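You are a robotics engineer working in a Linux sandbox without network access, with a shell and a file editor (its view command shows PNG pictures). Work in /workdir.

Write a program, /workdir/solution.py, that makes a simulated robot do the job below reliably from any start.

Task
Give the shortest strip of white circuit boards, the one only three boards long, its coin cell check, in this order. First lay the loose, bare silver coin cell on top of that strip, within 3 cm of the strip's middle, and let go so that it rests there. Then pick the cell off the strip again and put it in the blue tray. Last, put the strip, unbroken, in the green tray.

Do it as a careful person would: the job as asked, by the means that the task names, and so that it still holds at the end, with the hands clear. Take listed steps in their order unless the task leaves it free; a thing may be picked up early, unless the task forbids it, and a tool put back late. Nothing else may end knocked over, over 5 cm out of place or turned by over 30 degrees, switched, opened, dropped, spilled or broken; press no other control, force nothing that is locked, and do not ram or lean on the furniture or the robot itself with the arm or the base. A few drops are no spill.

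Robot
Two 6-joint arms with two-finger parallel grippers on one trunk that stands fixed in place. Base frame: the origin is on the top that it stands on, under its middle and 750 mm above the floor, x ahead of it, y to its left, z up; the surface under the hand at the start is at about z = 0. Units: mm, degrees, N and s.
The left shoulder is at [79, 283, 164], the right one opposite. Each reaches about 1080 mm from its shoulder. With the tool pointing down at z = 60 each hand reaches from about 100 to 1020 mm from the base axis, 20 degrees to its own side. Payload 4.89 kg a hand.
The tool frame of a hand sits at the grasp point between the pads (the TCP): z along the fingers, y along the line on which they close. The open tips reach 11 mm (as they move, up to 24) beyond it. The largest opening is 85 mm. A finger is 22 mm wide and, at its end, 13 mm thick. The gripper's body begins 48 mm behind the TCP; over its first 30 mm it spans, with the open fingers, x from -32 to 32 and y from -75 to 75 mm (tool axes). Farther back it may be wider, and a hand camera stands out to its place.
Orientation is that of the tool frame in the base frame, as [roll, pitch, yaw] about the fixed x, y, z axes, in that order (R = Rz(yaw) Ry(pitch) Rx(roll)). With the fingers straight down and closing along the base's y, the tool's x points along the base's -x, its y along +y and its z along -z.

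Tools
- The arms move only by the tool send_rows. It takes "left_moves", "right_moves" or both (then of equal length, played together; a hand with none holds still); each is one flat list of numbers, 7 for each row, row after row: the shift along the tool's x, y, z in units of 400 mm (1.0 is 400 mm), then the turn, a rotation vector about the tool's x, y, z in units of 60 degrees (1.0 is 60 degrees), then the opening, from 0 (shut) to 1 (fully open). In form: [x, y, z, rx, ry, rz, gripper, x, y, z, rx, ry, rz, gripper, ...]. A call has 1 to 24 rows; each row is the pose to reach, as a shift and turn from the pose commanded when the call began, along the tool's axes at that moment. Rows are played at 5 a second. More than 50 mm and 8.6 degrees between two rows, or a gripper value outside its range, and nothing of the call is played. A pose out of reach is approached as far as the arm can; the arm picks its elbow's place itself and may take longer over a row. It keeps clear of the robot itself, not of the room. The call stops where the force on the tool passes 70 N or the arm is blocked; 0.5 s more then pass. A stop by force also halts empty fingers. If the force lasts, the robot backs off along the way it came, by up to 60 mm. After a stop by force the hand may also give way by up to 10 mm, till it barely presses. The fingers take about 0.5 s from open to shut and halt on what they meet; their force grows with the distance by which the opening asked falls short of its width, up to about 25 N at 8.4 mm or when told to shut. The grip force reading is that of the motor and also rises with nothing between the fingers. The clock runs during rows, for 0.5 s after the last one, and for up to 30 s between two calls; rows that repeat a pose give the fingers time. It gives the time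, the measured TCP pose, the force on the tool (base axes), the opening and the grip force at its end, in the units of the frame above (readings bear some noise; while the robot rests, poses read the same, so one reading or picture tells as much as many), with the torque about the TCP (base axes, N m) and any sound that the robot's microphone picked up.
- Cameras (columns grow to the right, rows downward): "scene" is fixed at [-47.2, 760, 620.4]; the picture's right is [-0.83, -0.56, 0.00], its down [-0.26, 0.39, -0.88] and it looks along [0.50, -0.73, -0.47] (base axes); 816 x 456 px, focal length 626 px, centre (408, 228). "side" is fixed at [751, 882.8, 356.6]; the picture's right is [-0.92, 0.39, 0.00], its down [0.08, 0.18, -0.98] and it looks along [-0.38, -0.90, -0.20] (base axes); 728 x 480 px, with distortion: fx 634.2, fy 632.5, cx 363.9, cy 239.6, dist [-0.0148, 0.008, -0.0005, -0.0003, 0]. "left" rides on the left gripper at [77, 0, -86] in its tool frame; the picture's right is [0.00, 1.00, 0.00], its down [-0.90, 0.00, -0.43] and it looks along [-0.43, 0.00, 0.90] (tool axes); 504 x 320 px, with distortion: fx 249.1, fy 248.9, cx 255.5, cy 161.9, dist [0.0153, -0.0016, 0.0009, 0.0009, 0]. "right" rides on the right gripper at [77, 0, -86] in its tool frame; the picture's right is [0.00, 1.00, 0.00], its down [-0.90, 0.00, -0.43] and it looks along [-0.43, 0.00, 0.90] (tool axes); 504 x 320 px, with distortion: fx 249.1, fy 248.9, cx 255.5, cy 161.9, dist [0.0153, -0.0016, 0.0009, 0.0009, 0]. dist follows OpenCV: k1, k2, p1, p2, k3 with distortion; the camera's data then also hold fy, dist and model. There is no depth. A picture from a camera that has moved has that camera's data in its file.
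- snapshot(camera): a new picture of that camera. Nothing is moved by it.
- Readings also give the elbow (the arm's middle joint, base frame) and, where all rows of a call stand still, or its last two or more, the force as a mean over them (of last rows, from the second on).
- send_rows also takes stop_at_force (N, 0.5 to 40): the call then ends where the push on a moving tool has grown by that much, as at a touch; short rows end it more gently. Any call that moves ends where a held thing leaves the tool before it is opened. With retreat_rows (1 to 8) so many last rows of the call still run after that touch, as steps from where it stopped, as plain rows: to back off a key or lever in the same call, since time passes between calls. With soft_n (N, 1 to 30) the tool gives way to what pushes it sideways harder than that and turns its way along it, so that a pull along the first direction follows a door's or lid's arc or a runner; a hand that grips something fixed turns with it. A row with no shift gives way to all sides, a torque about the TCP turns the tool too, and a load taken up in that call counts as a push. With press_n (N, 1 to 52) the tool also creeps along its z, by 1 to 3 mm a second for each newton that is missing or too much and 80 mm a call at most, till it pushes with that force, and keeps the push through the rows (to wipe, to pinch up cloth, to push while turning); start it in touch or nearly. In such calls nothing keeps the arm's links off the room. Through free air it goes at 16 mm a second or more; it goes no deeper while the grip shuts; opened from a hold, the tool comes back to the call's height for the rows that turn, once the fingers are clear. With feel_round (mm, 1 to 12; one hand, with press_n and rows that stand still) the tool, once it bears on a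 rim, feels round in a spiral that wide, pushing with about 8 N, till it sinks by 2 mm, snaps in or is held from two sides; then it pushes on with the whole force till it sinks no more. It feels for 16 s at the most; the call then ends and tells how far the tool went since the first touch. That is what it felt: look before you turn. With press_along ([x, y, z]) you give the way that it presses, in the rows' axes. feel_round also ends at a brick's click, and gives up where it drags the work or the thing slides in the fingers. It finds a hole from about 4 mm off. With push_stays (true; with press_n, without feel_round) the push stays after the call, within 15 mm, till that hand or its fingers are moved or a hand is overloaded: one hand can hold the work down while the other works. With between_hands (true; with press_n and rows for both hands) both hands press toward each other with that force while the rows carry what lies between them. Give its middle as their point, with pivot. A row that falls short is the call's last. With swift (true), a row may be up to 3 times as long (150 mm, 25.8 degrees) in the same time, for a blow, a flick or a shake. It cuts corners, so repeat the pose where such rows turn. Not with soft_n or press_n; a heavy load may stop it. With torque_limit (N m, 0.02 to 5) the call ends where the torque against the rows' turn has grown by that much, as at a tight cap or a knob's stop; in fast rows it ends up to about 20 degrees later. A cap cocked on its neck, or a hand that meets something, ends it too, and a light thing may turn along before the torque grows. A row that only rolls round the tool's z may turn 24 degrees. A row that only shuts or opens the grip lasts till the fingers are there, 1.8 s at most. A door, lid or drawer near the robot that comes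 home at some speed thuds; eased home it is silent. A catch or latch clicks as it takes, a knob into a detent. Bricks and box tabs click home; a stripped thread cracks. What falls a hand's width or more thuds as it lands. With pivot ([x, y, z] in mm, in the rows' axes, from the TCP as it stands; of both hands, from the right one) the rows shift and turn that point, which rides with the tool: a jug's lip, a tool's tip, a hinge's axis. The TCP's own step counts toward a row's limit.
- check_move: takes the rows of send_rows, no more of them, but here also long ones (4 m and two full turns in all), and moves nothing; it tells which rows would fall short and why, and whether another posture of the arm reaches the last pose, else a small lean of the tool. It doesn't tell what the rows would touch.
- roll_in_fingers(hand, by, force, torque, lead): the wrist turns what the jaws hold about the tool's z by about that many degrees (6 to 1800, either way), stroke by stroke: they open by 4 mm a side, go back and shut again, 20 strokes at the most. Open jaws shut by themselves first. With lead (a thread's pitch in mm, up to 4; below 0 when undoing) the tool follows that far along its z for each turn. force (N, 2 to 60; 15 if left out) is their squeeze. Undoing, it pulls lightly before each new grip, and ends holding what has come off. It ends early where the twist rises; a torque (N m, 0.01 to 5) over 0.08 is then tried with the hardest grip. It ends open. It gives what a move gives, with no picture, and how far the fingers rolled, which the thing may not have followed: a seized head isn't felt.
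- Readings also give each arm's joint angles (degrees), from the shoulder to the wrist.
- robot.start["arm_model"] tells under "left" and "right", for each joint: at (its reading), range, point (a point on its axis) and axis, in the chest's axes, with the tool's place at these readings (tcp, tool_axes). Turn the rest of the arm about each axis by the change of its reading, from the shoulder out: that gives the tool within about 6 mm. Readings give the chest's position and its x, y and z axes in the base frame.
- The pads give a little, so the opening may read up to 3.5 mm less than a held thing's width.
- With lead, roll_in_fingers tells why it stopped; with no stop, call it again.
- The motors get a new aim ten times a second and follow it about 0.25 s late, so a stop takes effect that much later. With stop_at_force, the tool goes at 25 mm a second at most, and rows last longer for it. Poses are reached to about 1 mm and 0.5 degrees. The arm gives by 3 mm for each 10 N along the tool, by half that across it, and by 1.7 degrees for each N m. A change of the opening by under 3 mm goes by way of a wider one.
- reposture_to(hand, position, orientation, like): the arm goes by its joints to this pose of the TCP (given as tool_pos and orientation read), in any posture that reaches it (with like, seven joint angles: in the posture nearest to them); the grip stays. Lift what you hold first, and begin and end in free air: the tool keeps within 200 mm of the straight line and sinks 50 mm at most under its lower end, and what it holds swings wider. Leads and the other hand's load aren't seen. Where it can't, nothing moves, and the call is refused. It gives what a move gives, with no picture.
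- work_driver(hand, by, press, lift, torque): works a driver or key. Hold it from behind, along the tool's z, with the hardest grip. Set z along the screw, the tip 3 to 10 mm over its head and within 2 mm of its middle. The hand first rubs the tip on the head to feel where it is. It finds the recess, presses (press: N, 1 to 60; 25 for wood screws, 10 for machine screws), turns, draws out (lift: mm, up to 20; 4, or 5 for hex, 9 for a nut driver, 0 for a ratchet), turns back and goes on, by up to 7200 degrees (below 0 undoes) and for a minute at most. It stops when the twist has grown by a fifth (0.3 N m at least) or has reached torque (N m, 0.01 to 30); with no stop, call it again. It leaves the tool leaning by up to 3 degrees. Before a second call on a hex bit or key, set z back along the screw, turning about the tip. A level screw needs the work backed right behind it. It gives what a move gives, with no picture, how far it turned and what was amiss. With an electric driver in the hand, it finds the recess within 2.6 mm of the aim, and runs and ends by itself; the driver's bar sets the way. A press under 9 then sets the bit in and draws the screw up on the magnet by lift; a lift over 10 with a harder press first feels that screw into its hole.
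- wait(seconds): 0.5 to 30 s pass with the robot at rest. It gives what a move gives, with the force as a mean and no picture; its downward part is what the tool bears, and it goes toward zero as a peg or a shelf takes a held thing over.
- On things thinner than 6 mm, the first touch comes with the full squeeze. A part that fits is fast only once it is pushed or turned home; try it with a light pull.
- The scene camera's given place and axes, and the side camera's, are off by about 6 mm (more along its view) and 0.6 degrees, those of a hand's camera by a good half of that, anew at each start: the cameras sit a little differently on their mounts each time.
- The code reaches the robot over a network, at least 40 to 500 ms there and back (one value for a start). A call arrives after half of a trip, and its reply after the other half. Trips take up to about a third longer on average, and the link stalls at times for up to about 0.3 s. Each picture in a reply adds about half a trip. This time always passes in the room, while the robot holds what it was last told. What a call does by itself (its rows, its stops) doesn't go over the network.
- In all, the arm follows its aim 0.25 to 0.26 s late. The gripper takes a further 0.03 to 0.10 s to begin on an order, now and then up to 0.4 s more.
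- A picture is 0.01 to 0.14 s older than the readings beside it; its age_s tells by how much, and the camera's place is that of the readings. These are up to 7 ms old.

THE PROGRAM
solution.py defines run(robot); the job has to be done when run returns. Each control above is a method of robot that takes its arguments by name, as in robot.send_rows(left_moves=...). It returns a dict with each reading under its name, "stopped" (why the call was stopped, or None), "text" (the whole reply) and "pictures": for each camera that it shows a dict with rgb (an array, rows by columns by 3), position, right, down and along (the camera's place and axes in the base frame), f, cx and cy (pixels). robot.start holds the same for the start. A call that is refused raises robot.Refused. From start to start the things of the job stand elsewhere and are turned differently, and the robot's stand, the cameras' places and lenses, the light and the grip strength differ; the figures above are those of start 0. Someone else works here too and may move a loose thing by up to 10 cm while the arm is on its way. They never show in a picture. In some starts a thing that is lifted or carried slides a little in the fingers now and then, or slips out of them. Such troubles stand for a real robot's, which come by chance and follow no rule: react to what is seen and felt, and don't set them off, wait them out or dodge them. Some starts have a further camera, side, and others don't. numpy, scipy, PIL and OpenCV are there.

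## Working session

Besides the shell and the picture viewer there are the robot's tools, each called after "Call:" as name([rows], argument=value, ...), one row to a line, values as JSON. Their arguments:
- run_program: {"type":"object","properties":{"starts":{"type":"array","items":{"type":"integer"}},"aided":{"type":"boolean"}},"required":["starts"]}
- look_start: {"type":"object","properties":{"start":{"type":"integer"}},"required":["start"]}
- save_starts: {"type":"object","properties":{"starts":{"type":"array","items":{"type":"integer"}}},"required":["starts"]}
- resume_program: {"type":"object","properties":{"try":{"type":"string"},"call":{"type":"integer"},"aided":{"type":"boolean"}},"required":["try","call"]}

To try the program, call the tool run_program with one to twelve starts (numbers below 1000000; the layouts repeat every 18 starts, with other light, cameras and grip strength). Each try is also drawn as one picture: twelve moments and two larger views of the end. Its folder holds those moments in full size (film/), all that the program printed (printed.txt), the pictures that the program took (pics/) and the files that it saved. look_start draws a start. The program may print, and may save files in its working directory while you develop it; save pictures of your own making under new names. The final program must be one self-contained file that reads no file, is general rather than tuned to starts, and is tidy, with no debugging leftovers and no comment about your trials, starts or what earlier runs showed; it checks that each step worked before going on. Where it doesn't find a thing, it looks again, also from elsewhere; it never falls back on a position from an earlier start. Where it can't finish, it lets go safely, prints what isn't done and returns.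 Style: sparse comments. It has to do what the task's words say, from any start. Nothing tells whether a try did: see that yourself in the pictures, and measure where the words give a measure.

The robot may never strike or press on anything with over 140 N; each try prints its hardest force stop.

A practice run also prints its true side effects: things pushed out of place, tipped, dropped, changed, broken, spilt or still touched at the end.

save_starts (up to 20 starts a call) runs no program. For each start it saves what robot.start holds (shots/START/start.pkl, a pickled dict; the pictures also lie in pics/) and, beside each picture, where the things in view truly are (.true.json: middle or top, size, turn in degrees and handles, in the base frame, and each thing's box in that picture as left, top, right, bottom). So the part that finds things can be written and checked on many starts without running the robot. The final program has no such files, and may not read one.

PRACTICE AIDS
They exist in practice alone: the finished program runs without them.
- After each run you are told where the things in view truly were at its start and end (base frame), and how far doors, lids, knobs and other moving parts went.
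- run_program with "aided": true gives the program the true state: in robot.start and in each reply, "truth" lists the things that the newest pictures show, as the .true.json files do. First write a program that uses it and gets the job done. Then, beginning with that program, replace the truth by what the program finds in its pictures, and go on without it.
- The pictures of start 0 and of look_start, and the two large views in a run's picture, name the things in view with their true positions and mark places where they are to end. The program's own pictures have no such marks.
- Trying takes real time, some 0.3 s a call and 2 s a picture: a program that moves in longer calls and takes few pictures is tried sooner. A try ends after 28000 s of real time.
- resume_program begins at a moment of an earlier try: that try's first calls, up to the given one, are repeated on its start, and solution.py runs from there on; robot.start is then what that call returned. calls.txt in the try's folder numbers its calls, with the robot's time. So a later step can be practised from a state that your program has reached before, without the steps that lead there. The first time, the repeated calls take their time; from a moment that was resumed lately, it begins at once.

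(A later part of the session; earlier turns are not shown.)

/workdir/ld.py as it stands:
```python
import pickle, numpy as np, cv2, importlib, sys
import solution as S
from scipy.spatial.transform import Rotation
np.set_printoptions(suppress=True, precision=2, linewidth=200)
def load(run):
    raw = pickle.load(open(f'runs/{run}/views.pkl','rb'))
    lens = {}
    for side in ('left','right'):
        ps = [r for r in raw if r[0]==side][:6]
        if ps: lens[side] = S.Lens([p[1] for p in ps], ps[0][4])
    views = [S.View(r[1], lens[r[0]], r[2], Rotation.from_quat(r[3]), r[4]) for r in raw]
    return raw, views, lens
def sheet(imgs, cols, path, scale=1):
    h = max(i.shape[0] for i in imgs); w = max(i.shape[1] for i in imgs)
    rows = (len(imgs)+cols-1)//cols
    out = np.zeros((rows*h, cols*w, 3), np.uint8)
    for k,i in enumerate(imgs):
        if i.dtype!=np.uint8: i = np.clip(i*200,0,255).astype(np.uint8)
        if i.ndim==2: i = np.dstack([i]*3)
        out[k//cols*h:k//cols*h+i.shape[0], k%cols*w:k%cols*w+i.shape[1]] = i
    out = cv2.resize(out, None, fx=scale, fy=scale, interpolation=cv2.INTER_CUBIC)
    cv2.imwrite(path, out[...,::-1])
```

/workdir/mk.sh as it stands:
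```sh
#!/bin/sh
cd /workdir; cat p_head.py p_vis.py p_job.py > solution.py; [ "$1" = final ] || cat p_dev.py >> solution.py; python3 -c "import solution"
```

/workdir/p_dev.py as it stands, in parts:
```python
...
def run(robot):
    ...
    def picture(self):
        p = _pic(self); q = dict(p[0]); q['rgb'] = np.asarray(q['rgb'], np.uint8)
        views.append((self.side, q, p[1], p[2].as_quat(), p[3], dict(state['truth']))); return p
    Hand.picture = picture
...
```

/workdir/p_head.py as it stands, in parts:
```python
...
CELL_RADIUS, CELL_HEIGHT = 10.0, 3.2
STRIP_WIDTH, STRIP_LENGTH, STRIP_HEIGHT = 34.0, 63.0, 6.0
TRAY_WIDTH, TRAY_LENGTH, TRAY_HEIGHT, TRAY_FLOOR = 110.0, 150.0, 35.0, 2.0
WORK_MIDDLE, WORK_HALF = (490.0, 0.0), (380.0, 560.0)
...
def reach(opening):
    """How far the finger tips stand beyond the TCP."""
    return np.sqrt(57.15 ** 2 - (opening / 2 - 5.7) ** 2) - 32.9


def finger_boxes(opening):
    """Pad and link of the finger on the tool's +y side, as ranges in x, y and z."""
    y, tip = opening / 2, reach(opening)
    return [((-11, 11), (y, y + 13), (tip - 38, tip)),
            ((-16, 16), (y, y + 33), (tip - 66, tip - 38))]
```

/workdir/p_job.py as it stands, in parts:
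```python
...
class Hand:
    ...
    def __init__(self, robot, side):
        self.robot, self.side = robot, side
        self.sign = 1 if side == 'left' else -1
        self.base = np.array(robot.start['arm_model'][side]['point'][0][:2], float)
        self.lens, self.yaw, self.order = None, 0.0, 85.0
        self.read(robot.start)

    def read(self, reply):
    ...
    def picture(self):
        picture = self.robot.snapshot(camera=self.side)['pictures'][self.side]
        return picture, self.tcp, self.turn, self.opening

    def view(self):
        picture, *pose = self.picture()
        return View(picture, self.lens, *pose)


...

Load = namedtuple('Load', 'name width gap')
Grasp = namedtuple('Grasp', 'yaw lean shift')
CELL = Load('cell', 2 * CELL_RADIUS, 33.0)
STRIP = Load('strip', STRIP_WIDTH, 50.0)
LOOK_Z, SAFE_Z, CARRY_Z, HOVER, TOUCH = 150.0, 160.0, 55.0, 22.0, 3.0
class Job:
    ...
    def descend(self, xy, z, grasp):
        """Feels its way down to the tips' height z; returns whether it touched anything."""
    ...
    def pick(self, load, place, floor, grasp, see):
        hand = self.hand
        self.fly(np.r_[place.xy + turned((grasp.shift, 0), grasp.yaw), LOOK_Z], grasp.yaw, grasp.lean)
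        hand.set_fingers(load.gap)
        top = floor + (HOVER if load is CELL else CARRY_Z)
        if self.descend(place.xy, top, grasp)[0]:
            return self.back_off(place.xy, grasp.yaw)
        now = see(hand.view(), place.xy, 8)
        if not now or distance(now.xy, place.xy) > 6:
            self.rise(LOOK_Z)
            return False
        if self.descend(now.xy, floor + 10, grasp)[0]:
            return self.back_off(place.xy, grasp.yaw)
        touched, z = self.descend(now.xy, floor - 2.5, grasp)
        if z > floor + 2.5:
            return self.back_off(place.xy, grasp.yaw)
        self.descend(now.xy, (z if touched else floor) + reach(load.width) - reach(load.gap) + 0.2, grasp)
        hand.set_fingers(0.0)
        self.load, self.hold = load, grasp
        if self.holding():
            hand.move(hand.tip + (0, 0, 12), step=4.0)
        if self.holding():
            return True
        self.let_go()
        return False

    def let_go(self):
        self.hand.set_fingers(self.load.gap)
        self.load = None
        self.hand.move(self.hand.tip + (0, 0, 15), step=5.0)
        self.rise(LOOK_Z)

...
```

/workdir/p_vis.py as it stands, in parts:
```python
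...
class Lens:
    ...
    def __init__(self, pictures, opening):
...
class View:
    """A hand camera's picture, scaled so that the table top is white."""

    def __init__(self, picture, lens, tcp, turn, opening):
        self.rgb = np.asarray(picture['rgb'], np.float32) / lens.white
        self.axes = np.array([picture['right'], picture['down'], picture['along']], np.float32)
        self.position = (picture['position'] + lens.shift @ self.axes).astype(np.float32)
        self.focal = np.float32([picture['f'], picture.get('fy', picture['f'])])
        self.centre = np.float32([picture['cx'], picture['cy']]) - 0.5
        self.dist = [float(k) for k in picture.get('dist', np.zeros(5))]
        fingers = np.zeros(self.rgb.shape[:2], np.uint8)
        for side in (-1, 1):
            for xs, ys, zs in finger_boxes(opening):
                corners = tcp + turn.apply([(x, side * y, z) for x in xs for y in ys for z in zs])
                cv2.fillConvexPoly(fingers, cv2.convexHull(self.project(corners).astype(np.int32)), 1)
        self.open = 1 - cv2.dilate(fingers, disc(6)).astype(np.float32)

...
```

View /workdir/runs/007_start5/film.png

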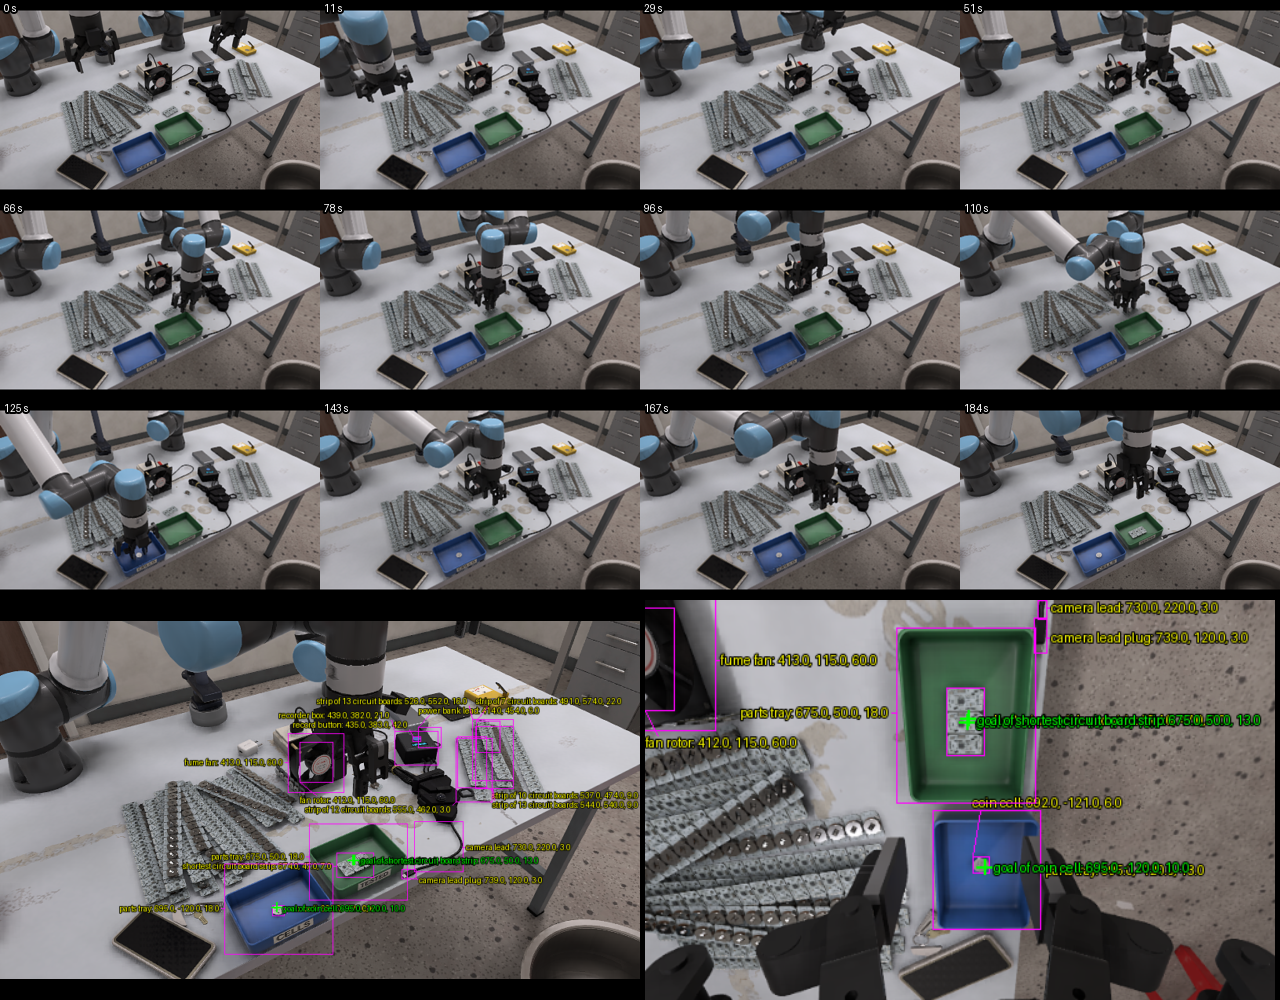

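```bash
cd /workdir; python3 - <<'E'
s=open('p_head.py').read()
s=s.replace("110.0, 150.0, 35.0, 2.0","110.0, 150.0, 35.0, 4.0")
open('p_head.py','w').write(s)
s=open('p_vis.py').read()
s=s.replace("def __init__(self, picture, lens, tcp, turn, opening):","def __init__(self, picture, lens, tcp, turn, opening, load_length=0.0):")
s=s.replace('''        for side in (-1, 1):
            for xs, ys, zs in finger_boxes(opening):
''','''        boxes, tip = finger_boxes(opening), reach(opening)
        if load_length:
            boxes.append(((-load_length / 2 - 3, load_length / 2 + 3), (0, opening / 2), (tip - 10, tip)))
        for side in (-1, 1):
            for xs, ys, zs in boxes:
''')
open('p_vis.py','w').write(s)
s=open('p_job.py').read()
s=s.replace('''    def view(self):
        picture, *pose = self.picture()
        return View(picture, self.lens, *pose)
''','''    def view(self):
        picture, *pose = self.picture()
        return View(picture, self.lens, *pose)
''')
s=s.replace("return picture, self.tcp, self.turn, self.opening","return picture, self.tcp, self.turn, self.opening, self.load_length")
s=s.replace("self.lens, self.yaw, self.order = None, 0.0, 85.0","self.lens, self.yaw, self.order, self.load_length = None, 0.0, 85.0, 0.0")
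s=s.replace("'name width gap')","'name width length gap')").replace("Load('cell', 2 * CELL_RADIUS, 33.0)","Load('cell', 2 * CELL_RADIUS, 2 * CELL_RADIUS, 33.0)").replace("Load('strip', STRIP_WIDTH, 50.0)","Load('strip', STRIP_WIDTH, STRIP_LENGTH, 50.0)")
s=s.replace("        self.load, self.hold = load, grasp\n","        self.load, self.hold, hand.load_length = load, grasp, load.length\n")
s=s.replace("        self.load = None\n","        self.load, self.hand.load_length = None, 0.0\n")
open('p_job.py','w').write(s)
s=open('p_dev.py').read()
s=s.replace("p[3], dict(state['truth'])))","p[3], dict(state['truth']), p[4]))")
open('p_dev.py','w').write(s)
s=open('ld.py').read()
s=s.replace("r[4]) for r in raw]","r[4], *r[6:]) for r in raw]")
open('ld.py','w').write(s)
E
./mk.sh; cat > sm.sh <<'E'
#!/bin/sh
# decisions only
for d in "$@"; do echo "=== $d"; grep -E 'see_|plan|back_off|=> False|survey|locate_tray|Trace|Error|reach|sound|heard|_onto_|_into_|descend.*True' runs/$d/trace.txt | sed -E 's/^ *([0-9.]+) (#[0-9]+) +/\2 /; s/see_(cell|strip) \(\. /see_\1 (/' | cut -c1-130; done
E
chmod +x sm.sh
```

```text
(no output)
```

Call:
run_program(starts=[0,1,2,3,4,6], aided=true)

```text
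start 0: the program ran to its end; ended at 233 s after 129 calls; force stops 0; side effects: none; picture: runs/008_start0/film.png
truly, at the start (base frame, mm): coin cell middle [279.0, 102.0, 2.0], turned 171.0 degrees; shortest circuit board strip middle [510.0, 87.0, 3.0], turned 9.0 degrees; parts tray middle [645.0, -120.0, 18.0], turned 90.0 degrees; parts tray middle [625.0, 50.0, 18.0], turned 90.0 degrees; clipper lever middle [575.0, -215.0, 7.0], turned to -0.0 degrees (shut 0.0, open 35.0); nail clipper middle [574.0, -216.0, 3.0], turned to 0.0 degrees (shut -100.0, open 100.0); camera rig middle [564.0, 327.0, 22.0], turned 90.0 degrees; door key middle [585.0, -238.0, 1.0], turned to 0.0 degrees (shut -100.0, open 100.0); key bunch middle [562.0, -249.0, 2.0], turned 90.0 degrees; plastic pry pick middle [569.0, -271.0, 2.0], turned 90.0 degrees; mobile phone middle [609.0, -304.0, 5.0], turned 122.0 degrees; camera lead middle [680.0, 220.0, 3.0]; camera lead middle [466.0, 365.0, 12.0]; strip of 12 circuit boards middle [505.0, 462.0, 3.0], turned -123.0 degrees; camera lead middle [464.0, 353.0, 11.0]; camera lead middle [473.0, 369.0, 3.0]
truly, at the end (base frame, mm): coin cell middle [279.0, 102.0, 2.0], turned 171.0 degrees; shortest circuit board strip middle [510.0, 87.0, 3.0], turned 9.0 degrees; parts tray middle [645.0, -120.0, 18.0], turned 90.0 degrees; parts tray middle [625.0, 50.0, 18.0], turned 90.0 degrees; fan rotor middle [362.0, 115.0, 60.0], turned to 0.0 degrees (shut 0.0, open 360.0); fume fan middle [363.0, 115.0, 60.0], turned 92.0 degrees; fan plug middle [200.0, 150.0, 53.0], turned 90.0 degrees; strip of 6 circuit boards middle [352.0, 50.0, 17.0], turned -86.0 degrees; socket switch middle [200.0, 217.0,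 33.0], turned to -11.0 degrees (shut -11.0, open 11.0); strip of 9 circuit boards middle [314.0, 4.0, 8.0], turned 107.0 degrees; fan cord middle [280.0, 249.0, 24.0]; plug charger middle [165.0, 35.0, 12.0], turned 105.0 degrees; strip of 12 circuit boards middle [340.0, -11.0, 3.0], turned -77.0 degrees; strip of 8 circuit boards middle [345.0, -32.0, 7.0], turned -77.0 degrees; strip of 10 circuit boards middle [349.0, -59.0, 9.0], turned -78.0 degrees; strip of 11 circuit boards middle [349.0, -67.0, 16.0], turned 120.0 degrees
truly, parts that move: clipper lever turns from 0 (shut) to 35 (open) degrees: -0 at the start, -0 to -0 on the way, -0 at the end; nail clipper turns from -100 (shut) to 100 (open) degrees: 0 at the start, 0 to 0 on the way, 0 at the end; door key turns from -100 (shut) to 100 (open) degrees: 0 at the start, 0 to 0 on the way, 0 at the end; record button slides from 0 (shut) to 2 (open) mm: -0 at the start, -0 to -0 on the way, -0 at the end; fan rotor turns from 0 (shut) to 360 (open) degrees: 0 at the start, 0 to 0 on the way, 0 at the end; socket switch turns from -11 (shut) to 11 (open) degrees: -11 at the start, -11 to -11 on the way, -11 at the end
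Stopped: the cell does not stay on the strip. Not done: lay the cell on the strip; put the cell in the blue tray; put the strip in the green tray.

start 1: the program ran to its end; ended at 295 s after 145 calls; force stops 0; side effects: none; picture: runs/008_start1/film.png
truly, at the start (base frame, mm): coin cell middle [466.0, 83.0, 2.0], turned 146.0 degrees; shortest circuit board strip middle [560.0, -13.0, 3.0], turned 9.0 degrees; parts tray middle [695.0, -220.0, 18.0], turned 90.0 degrees; parts tray middle [675.0, -50.0, 18.0], turned 90.0 degrees; camera rig middle [614.0, 227.0, 22.0], turned 90.0 degrees; camera lead middle [545.0, 197.0, 3.0]; clipper lever middle [625.0, -315.0, 7.0], turned to -0.0 degrees (shut 0.0, open 35.0); nail clipper middle [624.0, -316.0, 3.0], turned to 0.0 degrees (shut -100.0, open 100.0); door key middle [636.0, -337.0, 1.0], turned to 0.0 degrees (shut -100.0, open 100.0); key bunch middle [613.0, -349.0, 2.0], turned 90.0 degrees; camera lead middle [514.0, 254.0, 11.0]; plastic pry pick middle [619.0, -371.0, 2.0], turned 90.0 degrees; camera lead middle [516.0, 265.0, 12.0]; bundled lead middle [481.0, 194.0, 11.0], turned 90.0 degrees; small circuit board middle [493.0, 121.0, 3.0], turned -155.0 degrees; mobile phone middle [659.0, -404.0, 5.0], turned 122.0 degrees
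truly, at the end (base frame, mm): coin cell middle [466.0, 83.0, 2.0], turned 146.0 degrees; shortest circuit board strip middle [560.0, -13.0, 3.0], turned 9.0 degrees; parts tray middle [695.0, -220.0, 18.0], turned 90.0 degrees; parts tray middle [675.0, -50.0, 18.0], turned 90.0 degrees; fume fan middle [413.0, 16.0, 60.0], turned 92.0 degrees; fan rotor middle [412.0, 16.0, 60.0], turned to 0.0 degrees (shut 0.0, open 360.0); small circuit board middle [493.0, 121.0, 3.0], turned -155.0 degrees; bundled lead middle [481.0, 194.0, 11.0], turned 90.0 degrees; fan cord middle [330.0, 149.0, 24.0]; camera lead middle [545.0, 197.0, 3.0]; strip of 6 circuit boards middle [402.0, -49.0, 17.0], turned -86.0 degrees; record button middle [435.0, 284.0, 42.0], slid to -0.0 (shut 0.0, open 2.0); camera lead middle [514.0, 254.0, 11.0]; camera rig middle [614.0, 227.0, 22.0], turned 90.0 degrees; camera lead middle [516.0, 265.0, 12.0]; fan plug middle [250.0, 50.0, 53.0], turned 90.0 degrees
truly, parts that move: clipper lever turns from 0 (shut) to 35 (open) degrees: -0 at the start, -0 to -0 on the way, -0 at the end; nail clipper turns from -100 (shut) to 100 (open) degrees: 0 at the start, 0 to 0 on the way, 0 at the end; door key turns from -100 (shut) to 100 (open) degrees: 0 at the start, 0 to 0 on the way, 0 at the end; tester arm turns from -40 (shut) to 0 (open) degrees: -40 at the start, -40 to -40 on the way, -40 at the end; fan rotor turns from 0 (shut) to 360 (open) degrees: 0 at the start, 0 to 0 on the way, 0 at the end; record button slides from 0 (shut) to 2 (open) mm: -0 at the start, -0 to -0 on the way, -0 at the end; socket switch turns from -11 (shut) to 11 (open) degrees: -11 at the start, -11 to -11 on the way, -11 at the end
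Stopped: the cell does not stay on the strip. Not done: lay the cell on the strip; put the cell in the blue tray; put the strip in the green tray.

start 2: the program ran to its end; ended at 223 s after 117 calls; force stops 0; side effects: none; picture: runs/008_start2/film.png
truly, at the start (base frame, mm): coin cell middle [534.0, 16.0, 2.0], turned 98.0 degrees; shortest circuit board strip middle [560.0, 87.0, 3.0], turned 9.0 degrees; parts tray middle [695.0, -120.0, 18.0], turned 90.0 degrees; parts tray middle [675.0, 50.0, 18.0], turned 90.0 degrees; clipper lever middle [625.0, -215.0, 7.0], turned to -0.0 degrees (shut 0.0, open 35.0); nail clipper middle [624.0, -216.0, 3.0], turned to 0.0 degrees (shut -100.0, open 100.0); door key middle [635.0, -238.0, 1.0], turned to 0.0 degrees (shut -100.0, open 100.0); key bunch middle [612.0, -249.0, 2.0], turned 90.0 degrees; plastic pry pick middle [619.0, -271.0, 2.0], turned 90.0 degrees; mobile phone middle [659.0, -304.0, 5.0], turned 122.0 degrees; strip of 13 circuit boards middle [437.0, -246.0, 15.0], turned -94.0 degrees; strip of 14 circuit boards middle [429.0, -210.0, 16.0], turned -91.0 degrees; strip of 13 circuit boards middle [416.0, -218.0, 27.0], turned 74.0 degrees; strip of 14 circuit boards middle [440.0, -215.0, 9.0], turned 91.0 degrees; strip of 14 circuit boards middle [443.0, -250.0, 3.0], turned -92.0 degrees; strip of 15 circuit boards middle [442.0, -208.0, 3.0], turned -89.0 degrees
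truly, at the end (base frame, mm): coin cell middle [693.0, -122.0, 6.0], turned 94.0 degrees; shortest circuit board strip middle [675.0, 49.0, 7.0], turned 0.0 degrees; parts tray middle [695.0, -120.0, 18.0], turned 90.0 degrees; parts tray middle [675.0, 50.0, 18.0], turned 90.0 degrees; camera lead plug middle [739.0, 120.0, 3.0], turned 90.0 degrees; record button middle [435.0, 383.0, 42.0], slid to -0.0 (shut 0.0, open 2.0); camera lead middle [730.0, 220.0, 3.0]; recorder box middle [439.0, 382.0, 21.0], turned 70.0 degrees; power bank lead middle [414.0, 454.0, 6.0]; strip of 7 circuit boards middle [491.0, 574.0, 22.0], turned -127.0 degrees; strip of 13 circuit boards middle [526.0, 552.0, 16.0], turned -123.0 degrees; strip of 10 circuit boards middle [537.0, 474.0, 9.0], turned -125.0 degrees; strip of 13 circuit boards middle [544.0, 540.0, 9.0], turned -125.0 degrees; fume fan middle [413.0, 115.0, 60.0], turned 92.0 degrees; fan rotor middle [412.0, 115.0, 60.0], turned to 0.0 degrees (shut 0.0, open 360.0); strip of 12 circuit boards middle [555.0, 462.0, 3.0], turned -123.0 degrees
truly, parts that move: clipper lever turns from 0 (shut) to 35 (open) degrees: -0 at the start, -0 to -0 on the way, -0 at the end; nail clipper turns from -100 (shut) to 100 (open) degrees: 0 at the start, 0 to 0 on the way, 0 at the end; door key turns from -100 (shut) to 100 (open) degrees: 0 at the start, 0 to 0 on the way, 0 at the end; record button slides from 0 (shut) to 2 (open) mm: -0 at the start, -0 to -0 on the way, -0 at the end; fan rotor turns from 0 (shut) to 360 (open) degrees: 0 at the start, 0 to 0 on the way, 0 at the end; socket switch turns from -11 (shut) to 11 (open) degrees: -11 at the start, -11 to -11 on the way, -11 at the end; key link turns from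 -80 (shut) to 80 (open) degrees: 0 at the start, 0 to 0 on the way, 0 at the end
Done: the cell was laid on the strip and is in the blue tray; the strip is in the green tray.

start 3: the program ran to its end; ended at 324 s after 184 calls; force stops 1, the hardest at 70 N; side effects: none; picture: runs/008_start3/film.png
truly, at the start (base frame, mm): coin cell middle [487.0, 202.0, 2.0], turned 47.0 degrees; shortest circuit board strip middle [560.0, 137.0, 3.0], turned 9.0 degrees; parts tray middle [695.0, -70.0, 18.0], turned 90.0 degrees; parts tray middle [675.0, 100.0, 18.0], turned 90.0 degrees; clipper lever middle [625.0, -165.0, 7.0], turned to -0.0 degrees (shut 0.0, open 35.0); key bunch middle [612.0, -199.0, 2.0], turned 90.0 degrees; nail clipper middle [624.0, -166.0, 3.0], turned to 0.0 degrees (shut -100.0, open 100.0); plastic pry pick middle [619.0, -221.0, 2.0], turned 90.0 degrees; door key middle [635.0, -188.0, 1.0], turned to 0.0 degrees (shut -100.0, open 100.0); mobile phone middle [659.0, -254.0, 5.0], turned 122.0 degrees; strip of 13 circuit boards middle [437.0, -196.0, 15.0], turned -94.0 degrees; strip of 13 circuit boards middle [416.0, -168.0, 27.0], turned 74.0 degrees; strip of 14 circuit boards middle [429.0, -160.0, 16.0], turned -91.0 degrees; strip of 14 circuit boards middle [440.0, -165.0, 9.0], turned 91.0 degrees; strip of 13 circuit boards middle [435.0, -207.0, 9.0], turned 88.0 degrees; strip of 14 circuit boards middle [443.0, -200.0, 3.0], turned -92.0 degrees
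truly, at the end (base frame, mm): coin cell middle [484.0, 186.0, 2.0], turned 64.0 degrees; shortest circuit board strip middle [560.0, 137.0, 3.0], turned 9.0 degrees; parts tray middle [695.0, -70.0, 18.0], turned 90.0 degrees; parts tray middle [675.0, 100.0, 18.0], turned 90.0 degrees; fume fan middle [413.0, 165.0, 60.0], turned 92.0 degrees; fan rotor middle [412.0, 165.0, 60.0], turned to 0.0 degrees (shut 0.0, open 360.0); small circuit board middle [493.0, 271.0, 3.0], turned -155.0 degrees; strip of 6 circuit boards middle [402.0, 100.0, 17.0], turned -86.0 degrees; bundled lead middle [481.0, 344.0, 11.0], turned 90.0 degrees; fan cord middle [330.0, 299.0, 24.0]; strip of 12 circuit boards middle [390.0, 39.0, 3.0], turned -77.0 degrees; strip of 9 circuit boards middle [364.0, 54.0, 8.0], turned 107.0 degrees; camera rig middle [614.0, 377.0, 22.0], turned 90.0 degrees; parts tray middle [460.0, -560.0, 18.0], turned 87.0 degrees; fan plug middle [250.0, 200.0, 53.0], turned 90.0 degrees; strip of 8 circuit boards middle [395.0, 18.0, 7.0], turned -77.0 degrees
truly, parts that move: clipper lever turns from 0 (shut) to 35 (open) degrees: -0 at the start, -0 to -0 on the way, -0 at the end; nail clipper turns from -100 (shut) to 100 (open) degrees: 0 at the start, 0 to 0 on the way, 0 at the end; door key turns from -100 (shut) to 100 (open) degrees: 0 at the start, 0 to 0 on the way, 0 at the end; record button slides from 0 (shut) to 2 (open) mm: -0 at the start, -0 to -0 on the way, -0 at the end; fan rotor turns from 0 (shut) to 360 (open) degrees: 0 at the start, 0 to 0 on the way, 0 at the end; socket switch turns from -11 (shut) to 11 (open) degrees: -11 at the start, -11 to -11 on the way, -11 at the end
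Stopped: the cell does not stay on the strip. Not done: lay the cell on the strip; put the cell in the blue tray; put the strip in the green tray.

start 4: the program ran to its end; ended at 262 s after 138 calls; force stops 0; side effects: none; picture: runs/008_start4/film.png
truly, at the start (base frame, mm): coin cell middle [585.0, 310.0, 2.0], turned -26.0 degrees; shortest circuit board strip middle [510.0, 187.0, 3.0], turned 9.0 degrees; parts tray middle [645.0, -20.0, 18.0], turned 90.0 degrees; parts tray middle [625.0, 150.0, 18.0], turned 90.0 degrees; clipper lever middle [575.0, -115.0, 7.0], turned to -0.0 degrees (shut 0.0, open 35.0); nail clipper middle [574.0, -116.0, 3.0], turned to 0.0 degrees (shut -100.0, open 100.0); door key middle [585.0, -138.0, 1.0], turned to 0.0 degrees (shut -100.0, open 100.0); key bunch middle [562.0, -149.0, 2.0], turned 90.0 degrees; plastic pry pick middle [569.0, -171.0, 2.0], turned 90.0 degrees; mobile phone middle [609.0, -204.0, 5.0], turned 122.0 degrees; strip of 14 circuit boards middle [379.0, -110.0, 16.0], turned -91.0 degrees; strip of 15 circuit boards middle [392.0, -71.0, 4.0], turned -87.0 degrees; strip of 14 circuit boards middle [373.0, -51.0, 17.0], turned -82.0 degrees; strip of 14 circuit boards middle [390.0, -115.0, 9.0], turned 91.0 degrees; strip of 13 circuit boards middle [366.0, -118.0, 27.0], turned 74.0 degrees; strip of 13 circuit boards middle [387.0, -146.0, 15.0], turned -94.0 degrees
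truly, at the end (base frame, mm): coin cell middle [646.0, -22.0, 6.0], turned -103.0 degrees; shortest circuit board strip middle [626.0, 150.0, 7.0], turned 0.0 degrees; parts tray middle [645.0, -21.0, 18.0], turned 90.0 degrees; parts tray middle [625.0, 150.0, 18.0], turned 90.0 degrees; camera lead plug middle [689.0, 220.0, 3.0], turned 90.0 degrees; parts tray middle [410.0, -510.0, 18.0], turned 87.0 degrees; camera lead middle [680.0, 320.0, 3.0]; fume fan middle [363.0, 215.0, 60.0], turned 92.0 degrees; fan rotor middle [362.0, 215.0, 60.0], turned to 0.0 degrees (shut 0.0, open 360.0); clipper lever middle [575.0, -115.0, 7.0], turned to -0.0 degrees (shut 0.0, open 35.0); nail clipper middle [574.0, -116.0, 3.0], turned to 0.0 degrees (shut -100.0, open 100.0); small circuit board middle [443.0, 321.0, 3.0], turned -155.0 degrees; strip of 6 circuit boards middle [352.0, 150.0, 17.0], turned -86.0 degrees; strip of 14 circuit boards middle [385.0, 9.0, 3.0], turned 100.0 degrees; door key middle [585.0, -138.0, 1.0], turned to 0.0 degrees (shut -100.0, open 100.0); camera rig middle [564.0, 427.0, 22.0], turned 90.0 degrees
truly, parts that move: clipper lever turns from 0 (shut) to 35 (open) degrees: -0 at the start, -0 to -0 on the way, -0 at the end; nail clipper turns from -100 (shut) to 100 (open) degrees: 0 at the start, 0 to 0 on the way, 0 at the end; door key turns from -100 (shut) to 100 (open) degrees: 0 at the start, 0 to 0 on the way, 0 at the end; record button slides from 0 (shut) to 2 (open) mm: -0 at the start, -0 to -0 on the way, -0 at the end; fan rotor turns from 0 (shut) to 360 (open) degrees: 0 at the start, 0 to 0 on the way, 0 at the end; socket switch turns from -11 (shut) to 11 (open) degrees: -11 at the start, -11 to -11 on the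 way, -11 at the end
Done: the cell was laid on the strip and is in the blue tray; the strip is in the green tray.

start 6: the program ran to its end; ended at 203 s after 104 calls; force stops 0; side effects: none; picture: runs/008_start6/film.png
truly, at the start (base frame, mm): coin cell middle [501.0, 112.0, 2.0], turned 46.0 degrees; shortest circuit board strip middle [560.0, 87.0, 3.0], turned 9.0 degrees; parts tray middle [695.0, -120.0, 18.0], turned 90.0 degrees; parts tray middle [675.0, 50.0, 18.0], turned 90.0 degrees; strip of 13 circuit boards middle [416.0, -218.0, 27.0], turned 74.0 degrees; strip of 14 circuit boards middle [423.0, -151.0, 17.0], turned -82.0 degrees; strip of 14 circuit boards middle [429.0, -210.0, 16.0], turned -91.0 degrees; record button middle [435.0, 383.0, 42.0], slid to -0.0 (shut 0.0, open 2.0); strip of 15 circuit boards middle [431.0, -148.0, 9.0], turned -87.0 degrees; strip of 15 circuit boards middle [442.0, -171.0, 4.0], turned -87.0 degrees; clipper lever middle [625.0, -215.0, 7.0], turned to -0.0 degrees (shut 0.0, open 35.0); strip of 13 circuit boards middle [437.0, -246.0, 15.0], turned -94.0 degrees; strip of 14 circuit boards middle [440.0, -215.0, 9.0], turned 91.0 degrees; strip of 14 circuit boards middle [421.0, -181.0, 12.0], turned 94.0 degrees; strip of 11 circuit boards middle [395.0, -182.0, 23.0], turned 87.0 degrees; strip of 15 circuit boards middle [442.0, -208.0, 3.0], turned -89.0 degrees
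truly, at the end (base frame, mm): coin cell middle [694.0, -120.0, 6.0], turned -44.0 degrees; shortest circuit board strip middle [677.0, 52.0, 7.0], turned 0.0 degrees; parts tray middle [695.0, -120.0, 18.0], turned 90.0 degrees; parts tray middle [675.0, 50.0, 18.0], turned 90.0 degrees; camera lead plug middle [739.0, 120.0, 3.0], turned 90.0 degrees; camera lead middle [730.0, 220.0, 3.0]; record button middle [435.0, 383.0, 42.0], slid to -0.0 (shut 0.0, open 2.0); recorder box middle [439.0, 382.0, 21.0], turned 70.0 degrees; power bank lead middle [414.0, 454.0, 6.0]; strip of 7 circuit boards middle [491.0, 574.0, 22.0], turned -127.0 degrees; strip of 13 circuit boards middle [526.0, 552.0, 16.0], turned -123.0 degrees; strip of 10 circuit boards middle [537.0, 474.0, 9.0], turned -125.0 degrees; fume fan middle [413.0, 115.0, 60.0], turned 92.0 degrees; fan rotor middle [412.0, 115.0, 60.0], turned to 0.0 degrees (shut 0.0, open 360.0); strip of 13 circuit boards middle [544.0, 540.0, 9.0], turned -125.0 degrees; strip of 12 circuit boards middle [555.0, 462.0, 3.0], turned -123.0 degrees
truly, parts that move: record button slides from 0 (shut) to 2 (open) mm: -0 at the start, -0 to -0 on the way, -0 at the end; clipper lever turns from 0 (shut) to 35 (open) degrees: -0 at the start, -0 to -0 on the way, -0 at the end; door key turns from -100 (shut) to 100 (open) degrees: 0 at the start, 0 to 0 on the way, 0 at the end; nail clipper turns from -100 (shut) to 100 (open) degrees: 0 at the start, 0 to 0 on the way, 0 at the end; fan rotor turns from 0 (shut) to 360 (open) degrees: 0 at the start, 0 to 0 on the way, 0 at the end; socket switch turns from -11 (shut) to 11 (open) degrees: -11 at the start, -11 to -11 on the way, -11 at the end
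Done: the cell was laid on the strip and is in the blue tray; the strip is in the green tray.
```

```bash
cd /workdir; ./sm.sh 008_start0 | head -22; ./sm.sh 008_start1 | head -24; ./sm.sh 008_start3 | head -50
```

```text
=== 008_start0
#0 survey ()
#28 cell_onto_strip ()
#30 see_strip ([510.  84.] 30) => P(508.0,87.0 y10 s0.73)
#32 see_cell ([276.2 101.2] 30) => P(277.8,100.2 y0 s0.42)
#32 plan ([277.8 100.2] 0.0 cell ..) => G(-10,0,-4)
#37 see_cell ([277.8 100.2] 8) => None
#38 pick  => False
#40 see_strip ([508.  87.] 110) => P(508.0,87.0 y10 s0.70)
#42 see_cell ([277.8 100.2] 110) => P(276.5,102.8 y0 s0.54)
#42 plan ([276.5 102.8] 0.0 cell ..) => G(-10,0,0)
#47 see_cell ([276.5 102.8] 8) => None
#48 pick  => False
#50 see_strip ([508.  87.] 110) => P(508.0,87.0 y10 s0.72)
#52 see_cell ([276.5 102.8] 110) => P(276.5,101.5 y0 s0.61)
#52 plan ([276.5 101.5] 0.0 cell ..) => G(-10,0,0)
#57 see_cell ([276.5 101.5] 8) => None
#58 pick  => False
#60 see_strip ([508.  87.] 110) => P(508.0,87.0 y10 s0.74)
#62 see_cell ([276.5 101.5] 110) => P(276.5,102.8 y0 s0.61)
#62 plan ([276.5 102.8] 0.0 cell ..) => G(-10,0,0)
#67 see_cell ([276.5 102.8] 8) => None
=== 008_start1
#0 survey ()
#28 cell_onto_strip ()
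#30 see_strip ([558. -12.] 30) => P(559.0,-12.0 y10 s0.81)
#32 see_cell ([465.   82.5] 30) => P(465.5,83.5 y0 s0.81)
#32 plan ([465.5  83.5] 0.0 cell ..) => G(-150,-7,-2)
#37 see_cell ([465.5  83.5] 8) => None
#38 pick  => False
#40 see_strip ([559. -12.] 110) => P(567.0,-14.0 y10 s0.46)
#42 see_cell ([465.5  83.5] 110) => P(579.0,9.5 y0 s0.55)
#44 see_cell ([579.    9.5] 110) => P(470.2,80.8 y0 s0.71)
#46 see_cell ([470.2  80.8] 110) => P(465.2,82.0 y0 s0.73)
#46 plan ([465.2  82. ] 0.0 cell ..) => G(-160,-7,-2)
#51 see_cell ([465.2  82. ] 8) => P(466.2,83.5 y0 s0.37)
#53 descend ([466.2  83.5] -2.5 G(-160,-7,-2)) => (True 6.3)
#53 back_off ([465.2  82. ] -160.0)
#54 back_off  => False
#54 pick  => False
#56 see_strip ([567. -14.] 110) => None
#58 see_strip ([567. -14.] 110) => P(561.0,-12.0 y10 s0.75)
#60 see_cell ([465.2  82. ] 110) => P(466.5,84.5 y0 s0.76)
#60 plan ([466.5  84.5] 0.0 cell ..) => G(-110,-7,-2)
#65 see_cell ([466.5  84.5] 8) => None
#66 pick  => False
=== 008_start3
#0 survey ()
#28 cell_onto_strip ()
#30 see_strip ([560. 136.] 30) => P(559.0,135.0 y10 s0.80)
#32 see_cell ([486.2 200. ] 30) => P(487.2,200.5 y0 s0.74)
#32 plan ([487.2 200.5] 0.0 cell ..) => G(-170,-4,-2)
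#38 see_cell ([487.2 200.5] 8) => P(487.2,202.0 y0 s0.40)
#40 descend ([487.2 202. ] -2.5 G(-170,-4,-2)) => (True 0.1)
#45 pick  => False
#47 see_strip ([559. 135.] 110) => P(563.0,137.0 y10 s0.51)
#49 see_cell ([487.2 200.5] 110) => None
#51 see_cell ([487.2 200.5] 110) => P(484.8,201.8 y0 s0.72)
#51 plan ([484.8 201.8] 0.0 cell ..) => G(-170,-7,-2)
#56 see_cell ([484.8 201.8] 8) => P(486.8,202.2 y0 s0.34)
#58 descend ([486.8 202.2] -2.5 G(-170,-7,-2)) => (True -0.1)
#63 pick  => False
#65 see_strip ([563. 137.] 110) => P(563.0,137.0 y10 s0.46)
#67 see_cell ([484.8 201.8] 110) => None
#69 see_cell ([484.8 201.8] 110) => P(486.0,198.0 y0 s0.65)
#69 plan ([486. 198.] 0.0 cell ..) => G(-160,-7,-2)
#74 see_cell ([486. 198.] 8) => None
#75 pick  => False
#77 see_strip ([563. 137.] 110) => P(561.0,137.0 y10 s0.53)
#79 see_cell ([486. 198.] 110) => None
#81 see_cell ([486. 198.] 110) => P(486.0,196.8 y0 s0.69)
#81 plan ([486.  196.8] 0.0 cell ..) => G(-160,-7,-2)
#86 see_cell ([486.  196.8] 8) => None
#87 pick  => False
#89 see_strip ([561. 137.] 110) => P(561.0,139.0 y10 s0.53)
#91 see_cell ([486.  196.8] 110) => None
#93 see_cell ([486.  196.8] 110) => P(486.0,198.0 y0 s0.77)
#93 plan ([486. 198.] 0.0 cell ..) => G(-170,-7,-2)
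#98 see_cell ([486. 198.] 8) => P(487.0,198.0 y0 s0.29)
#100 descend ([487. 198.] -2.5 G(-170,-7,-2)) => (True 0.3)
#105 pick  => False
#107 see_strip ([561. 139.] 110) => P(565.0,139.0 y10 s0.50)
#109 see_cell ([486. 198.] 110) => P(486.0,193.0 y0 s0.55)
#109 plan ([486. 193.] 0.0 cell ..) => G(-170,-7,-2)
#114 see_cell ([486. 193.] 8) => None
#115 pick  => False
#117 see_strip ([565. 139.] 110) => None
#119 see_strip ([565. 139.] 110) => P(559.0,137.0 y10 s0.70)
#121 see_cell ([486. 193.] 110) => P(486.0,189.2 y0 s0.75)
#121 plan ([486.  189.2] 0.0 cell ..) => G(-170,-7,-2)
#126 see_cell ([486.  189.2] 8) => P(487.0,189.8 y0 s0.33)
#128 descend ([487.  189.8] -2.5 G(-170,-7,-2)) => (True 0.1)
#133 pick  => False
#135 see_strip ([559. 137.] 110) => P(563.0,139.0 y10 s0.54)
#137 see_cell ([486.  189.2] 110) => None
#139 see_cell ([486.  189.2] 110) => P(486.0,189.2 y0 s0.72)
```

```bash
cd /workdir; for s in 0 1 3; do grep -B1 'see_cell.* 8)' runs/008_start$s/trace.txt | grep snap | awk '{printf "%s ",$4}'; echo; done; grep -A22 '#38 .*snap' runs/008_start3/trace.txt | cut -c1-200; grep -n -B6 -A6 'passed 70\|70 N' runs/008_start3/trace.txt | cut -c1-220 | head -30
```

```text
14 17 20 23 26 29 32 35 38 41 
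14 19 23 26 29 34 38 41 44 48 
14 18 22 26 30 33 37 41 46 50 
  66.0 #38      snap 14
  66.0 #38      see_cell (. [487.2 200.5] 8) => P(487.2,202.0 y0 s0.40)
  68.1 #39        > l 7 [490.5, 202.2, 34.5] w 32.8 F 0.4 
  68.1 #39      descend ([487.2 202. ] 10.0 G(-170,-4,-2)) => (False 10.5)
  70.2 #40        > l 8 [491.3, 202.9, 24.1] w 32.8 F 1.6 stopped in row 8 (left hand): the force on the tool changed by as much as was asked; the commanded pose now li
  70.2 #40      descend ([487.2 202. ] -2.5 G(-170,-4,-2)) => (True 0.1)
  71.2 #41        > l 2 [490.5, 202.4, 24.9] w 32.8 F 0.1 
  71.2 #41      descend ([487.2 202. ] 1.2 G(-170,-4,-2)) => (False 0.9)
  72.8 #42      > l 4 [490.4, 202.4, 27.2] w 0.1 F 7.6 
  74.7 #43      > l 4 [490.3, 202.4, 27.3] w 32.6 F 0.1 
  74.7 #43      TRUTH coin cel [486.0, 202.0, 2.0] 47.0 0
  76.3 #44      > l 5 [490.9, 203.0, 40.1] w 32.6 F 0.7 
  78.3 #45      > l 7 [490.1, 202.2, 173.4] w 32.6 F -0.1 
  78.3 #45    pick  => False
  78.3 #45    locate_strip ()
  79.7 #46      > l 4 [540.2, 131.0, 171.5] w 32.6 F 0.0 
  79.7 #47      snap 15
  79.7 #47      see_strip (. [559. 135.] 110) => P(563.0,137.0 y10 s0.51)
  79.7 #47    locate_cell ()
  81.9 #48      > l 4 [467.3, 197.2, 173.6] w 32.6 F 0.3 
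  81.9 #49      snap 16
  81.9 #49      see_cell (. [487.2 200.5] 110) => None
  85.8 #50      > l 14 [491.0, 180.8, 173.4] w 32.6 F 0.5 
247- 258.7 #145        > l 7 [491.2, 188.9, 34.8] w 32.9 F 0.3 
248- 258.7 #145      descend ([486.5 188.8] 10.0 G(-170,-7,-2)) => (False 10.4)
249- 260.7 #146        > l 8 [491.2, 189.4, 24.5] w 32.9 F -0.2 stopped in row 7 (left hand): the force on the tool changed by as much as was asked; the commanded pose now li
250- 260.7 #146      descend ([486.5 188.8] -2.5 G(-170,-7,-2)) => (True 0.1)
251- 261.6 #147        > l 2 [492.1, 189.8, 25.3] w 32.9 F -0.2 
252- 261.6 #147      descend ([486.5 188.8] 1.2 G(-170,-7,-2)) => (False 0.9)
253: 262.6 #148      > l 4 [492.8, 189.4, 27.2] w 0.0 F 2.7 stopped in row 1 (left hand): the force on the tool passed its limit at 70 N (the readings are from after the 
254- 262.6 #148      TRUTH coin cel [483.0, 193.0, 3.0] 50.0 6
255- 264.2 #149      > l 4 [492.6, 189.5, 26.2] w 32.7 F 1.1 
256- 264.2 #149      TRUTH coin cel [482.0, 195.0, 2.0] 51.0 0
257- 265.6 #150      > l 4 [492.6, 189.5, 40.7] w 32.7 F -0.1 
258- 267.6 #151      > l 7 [491.9, 189.6, 173.2] w 32.7 F 0.1 
259- 267.6 #151    pick  => False
```

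```bash
cd /workdir; python3 - <<'E'
from ld import *
ims=[]
for s,idx in ((0,(13,14)),(1,(14,15)),(3,(14,15)),(3,(16,18))):
    raw, views, lens = load(f'008_start{s}')
    ims+=[raw[i][1]['rgb'] for i in idx]
sheet(ims,2,'v/a.png',1.3)
E
```

```text
(no output)
```

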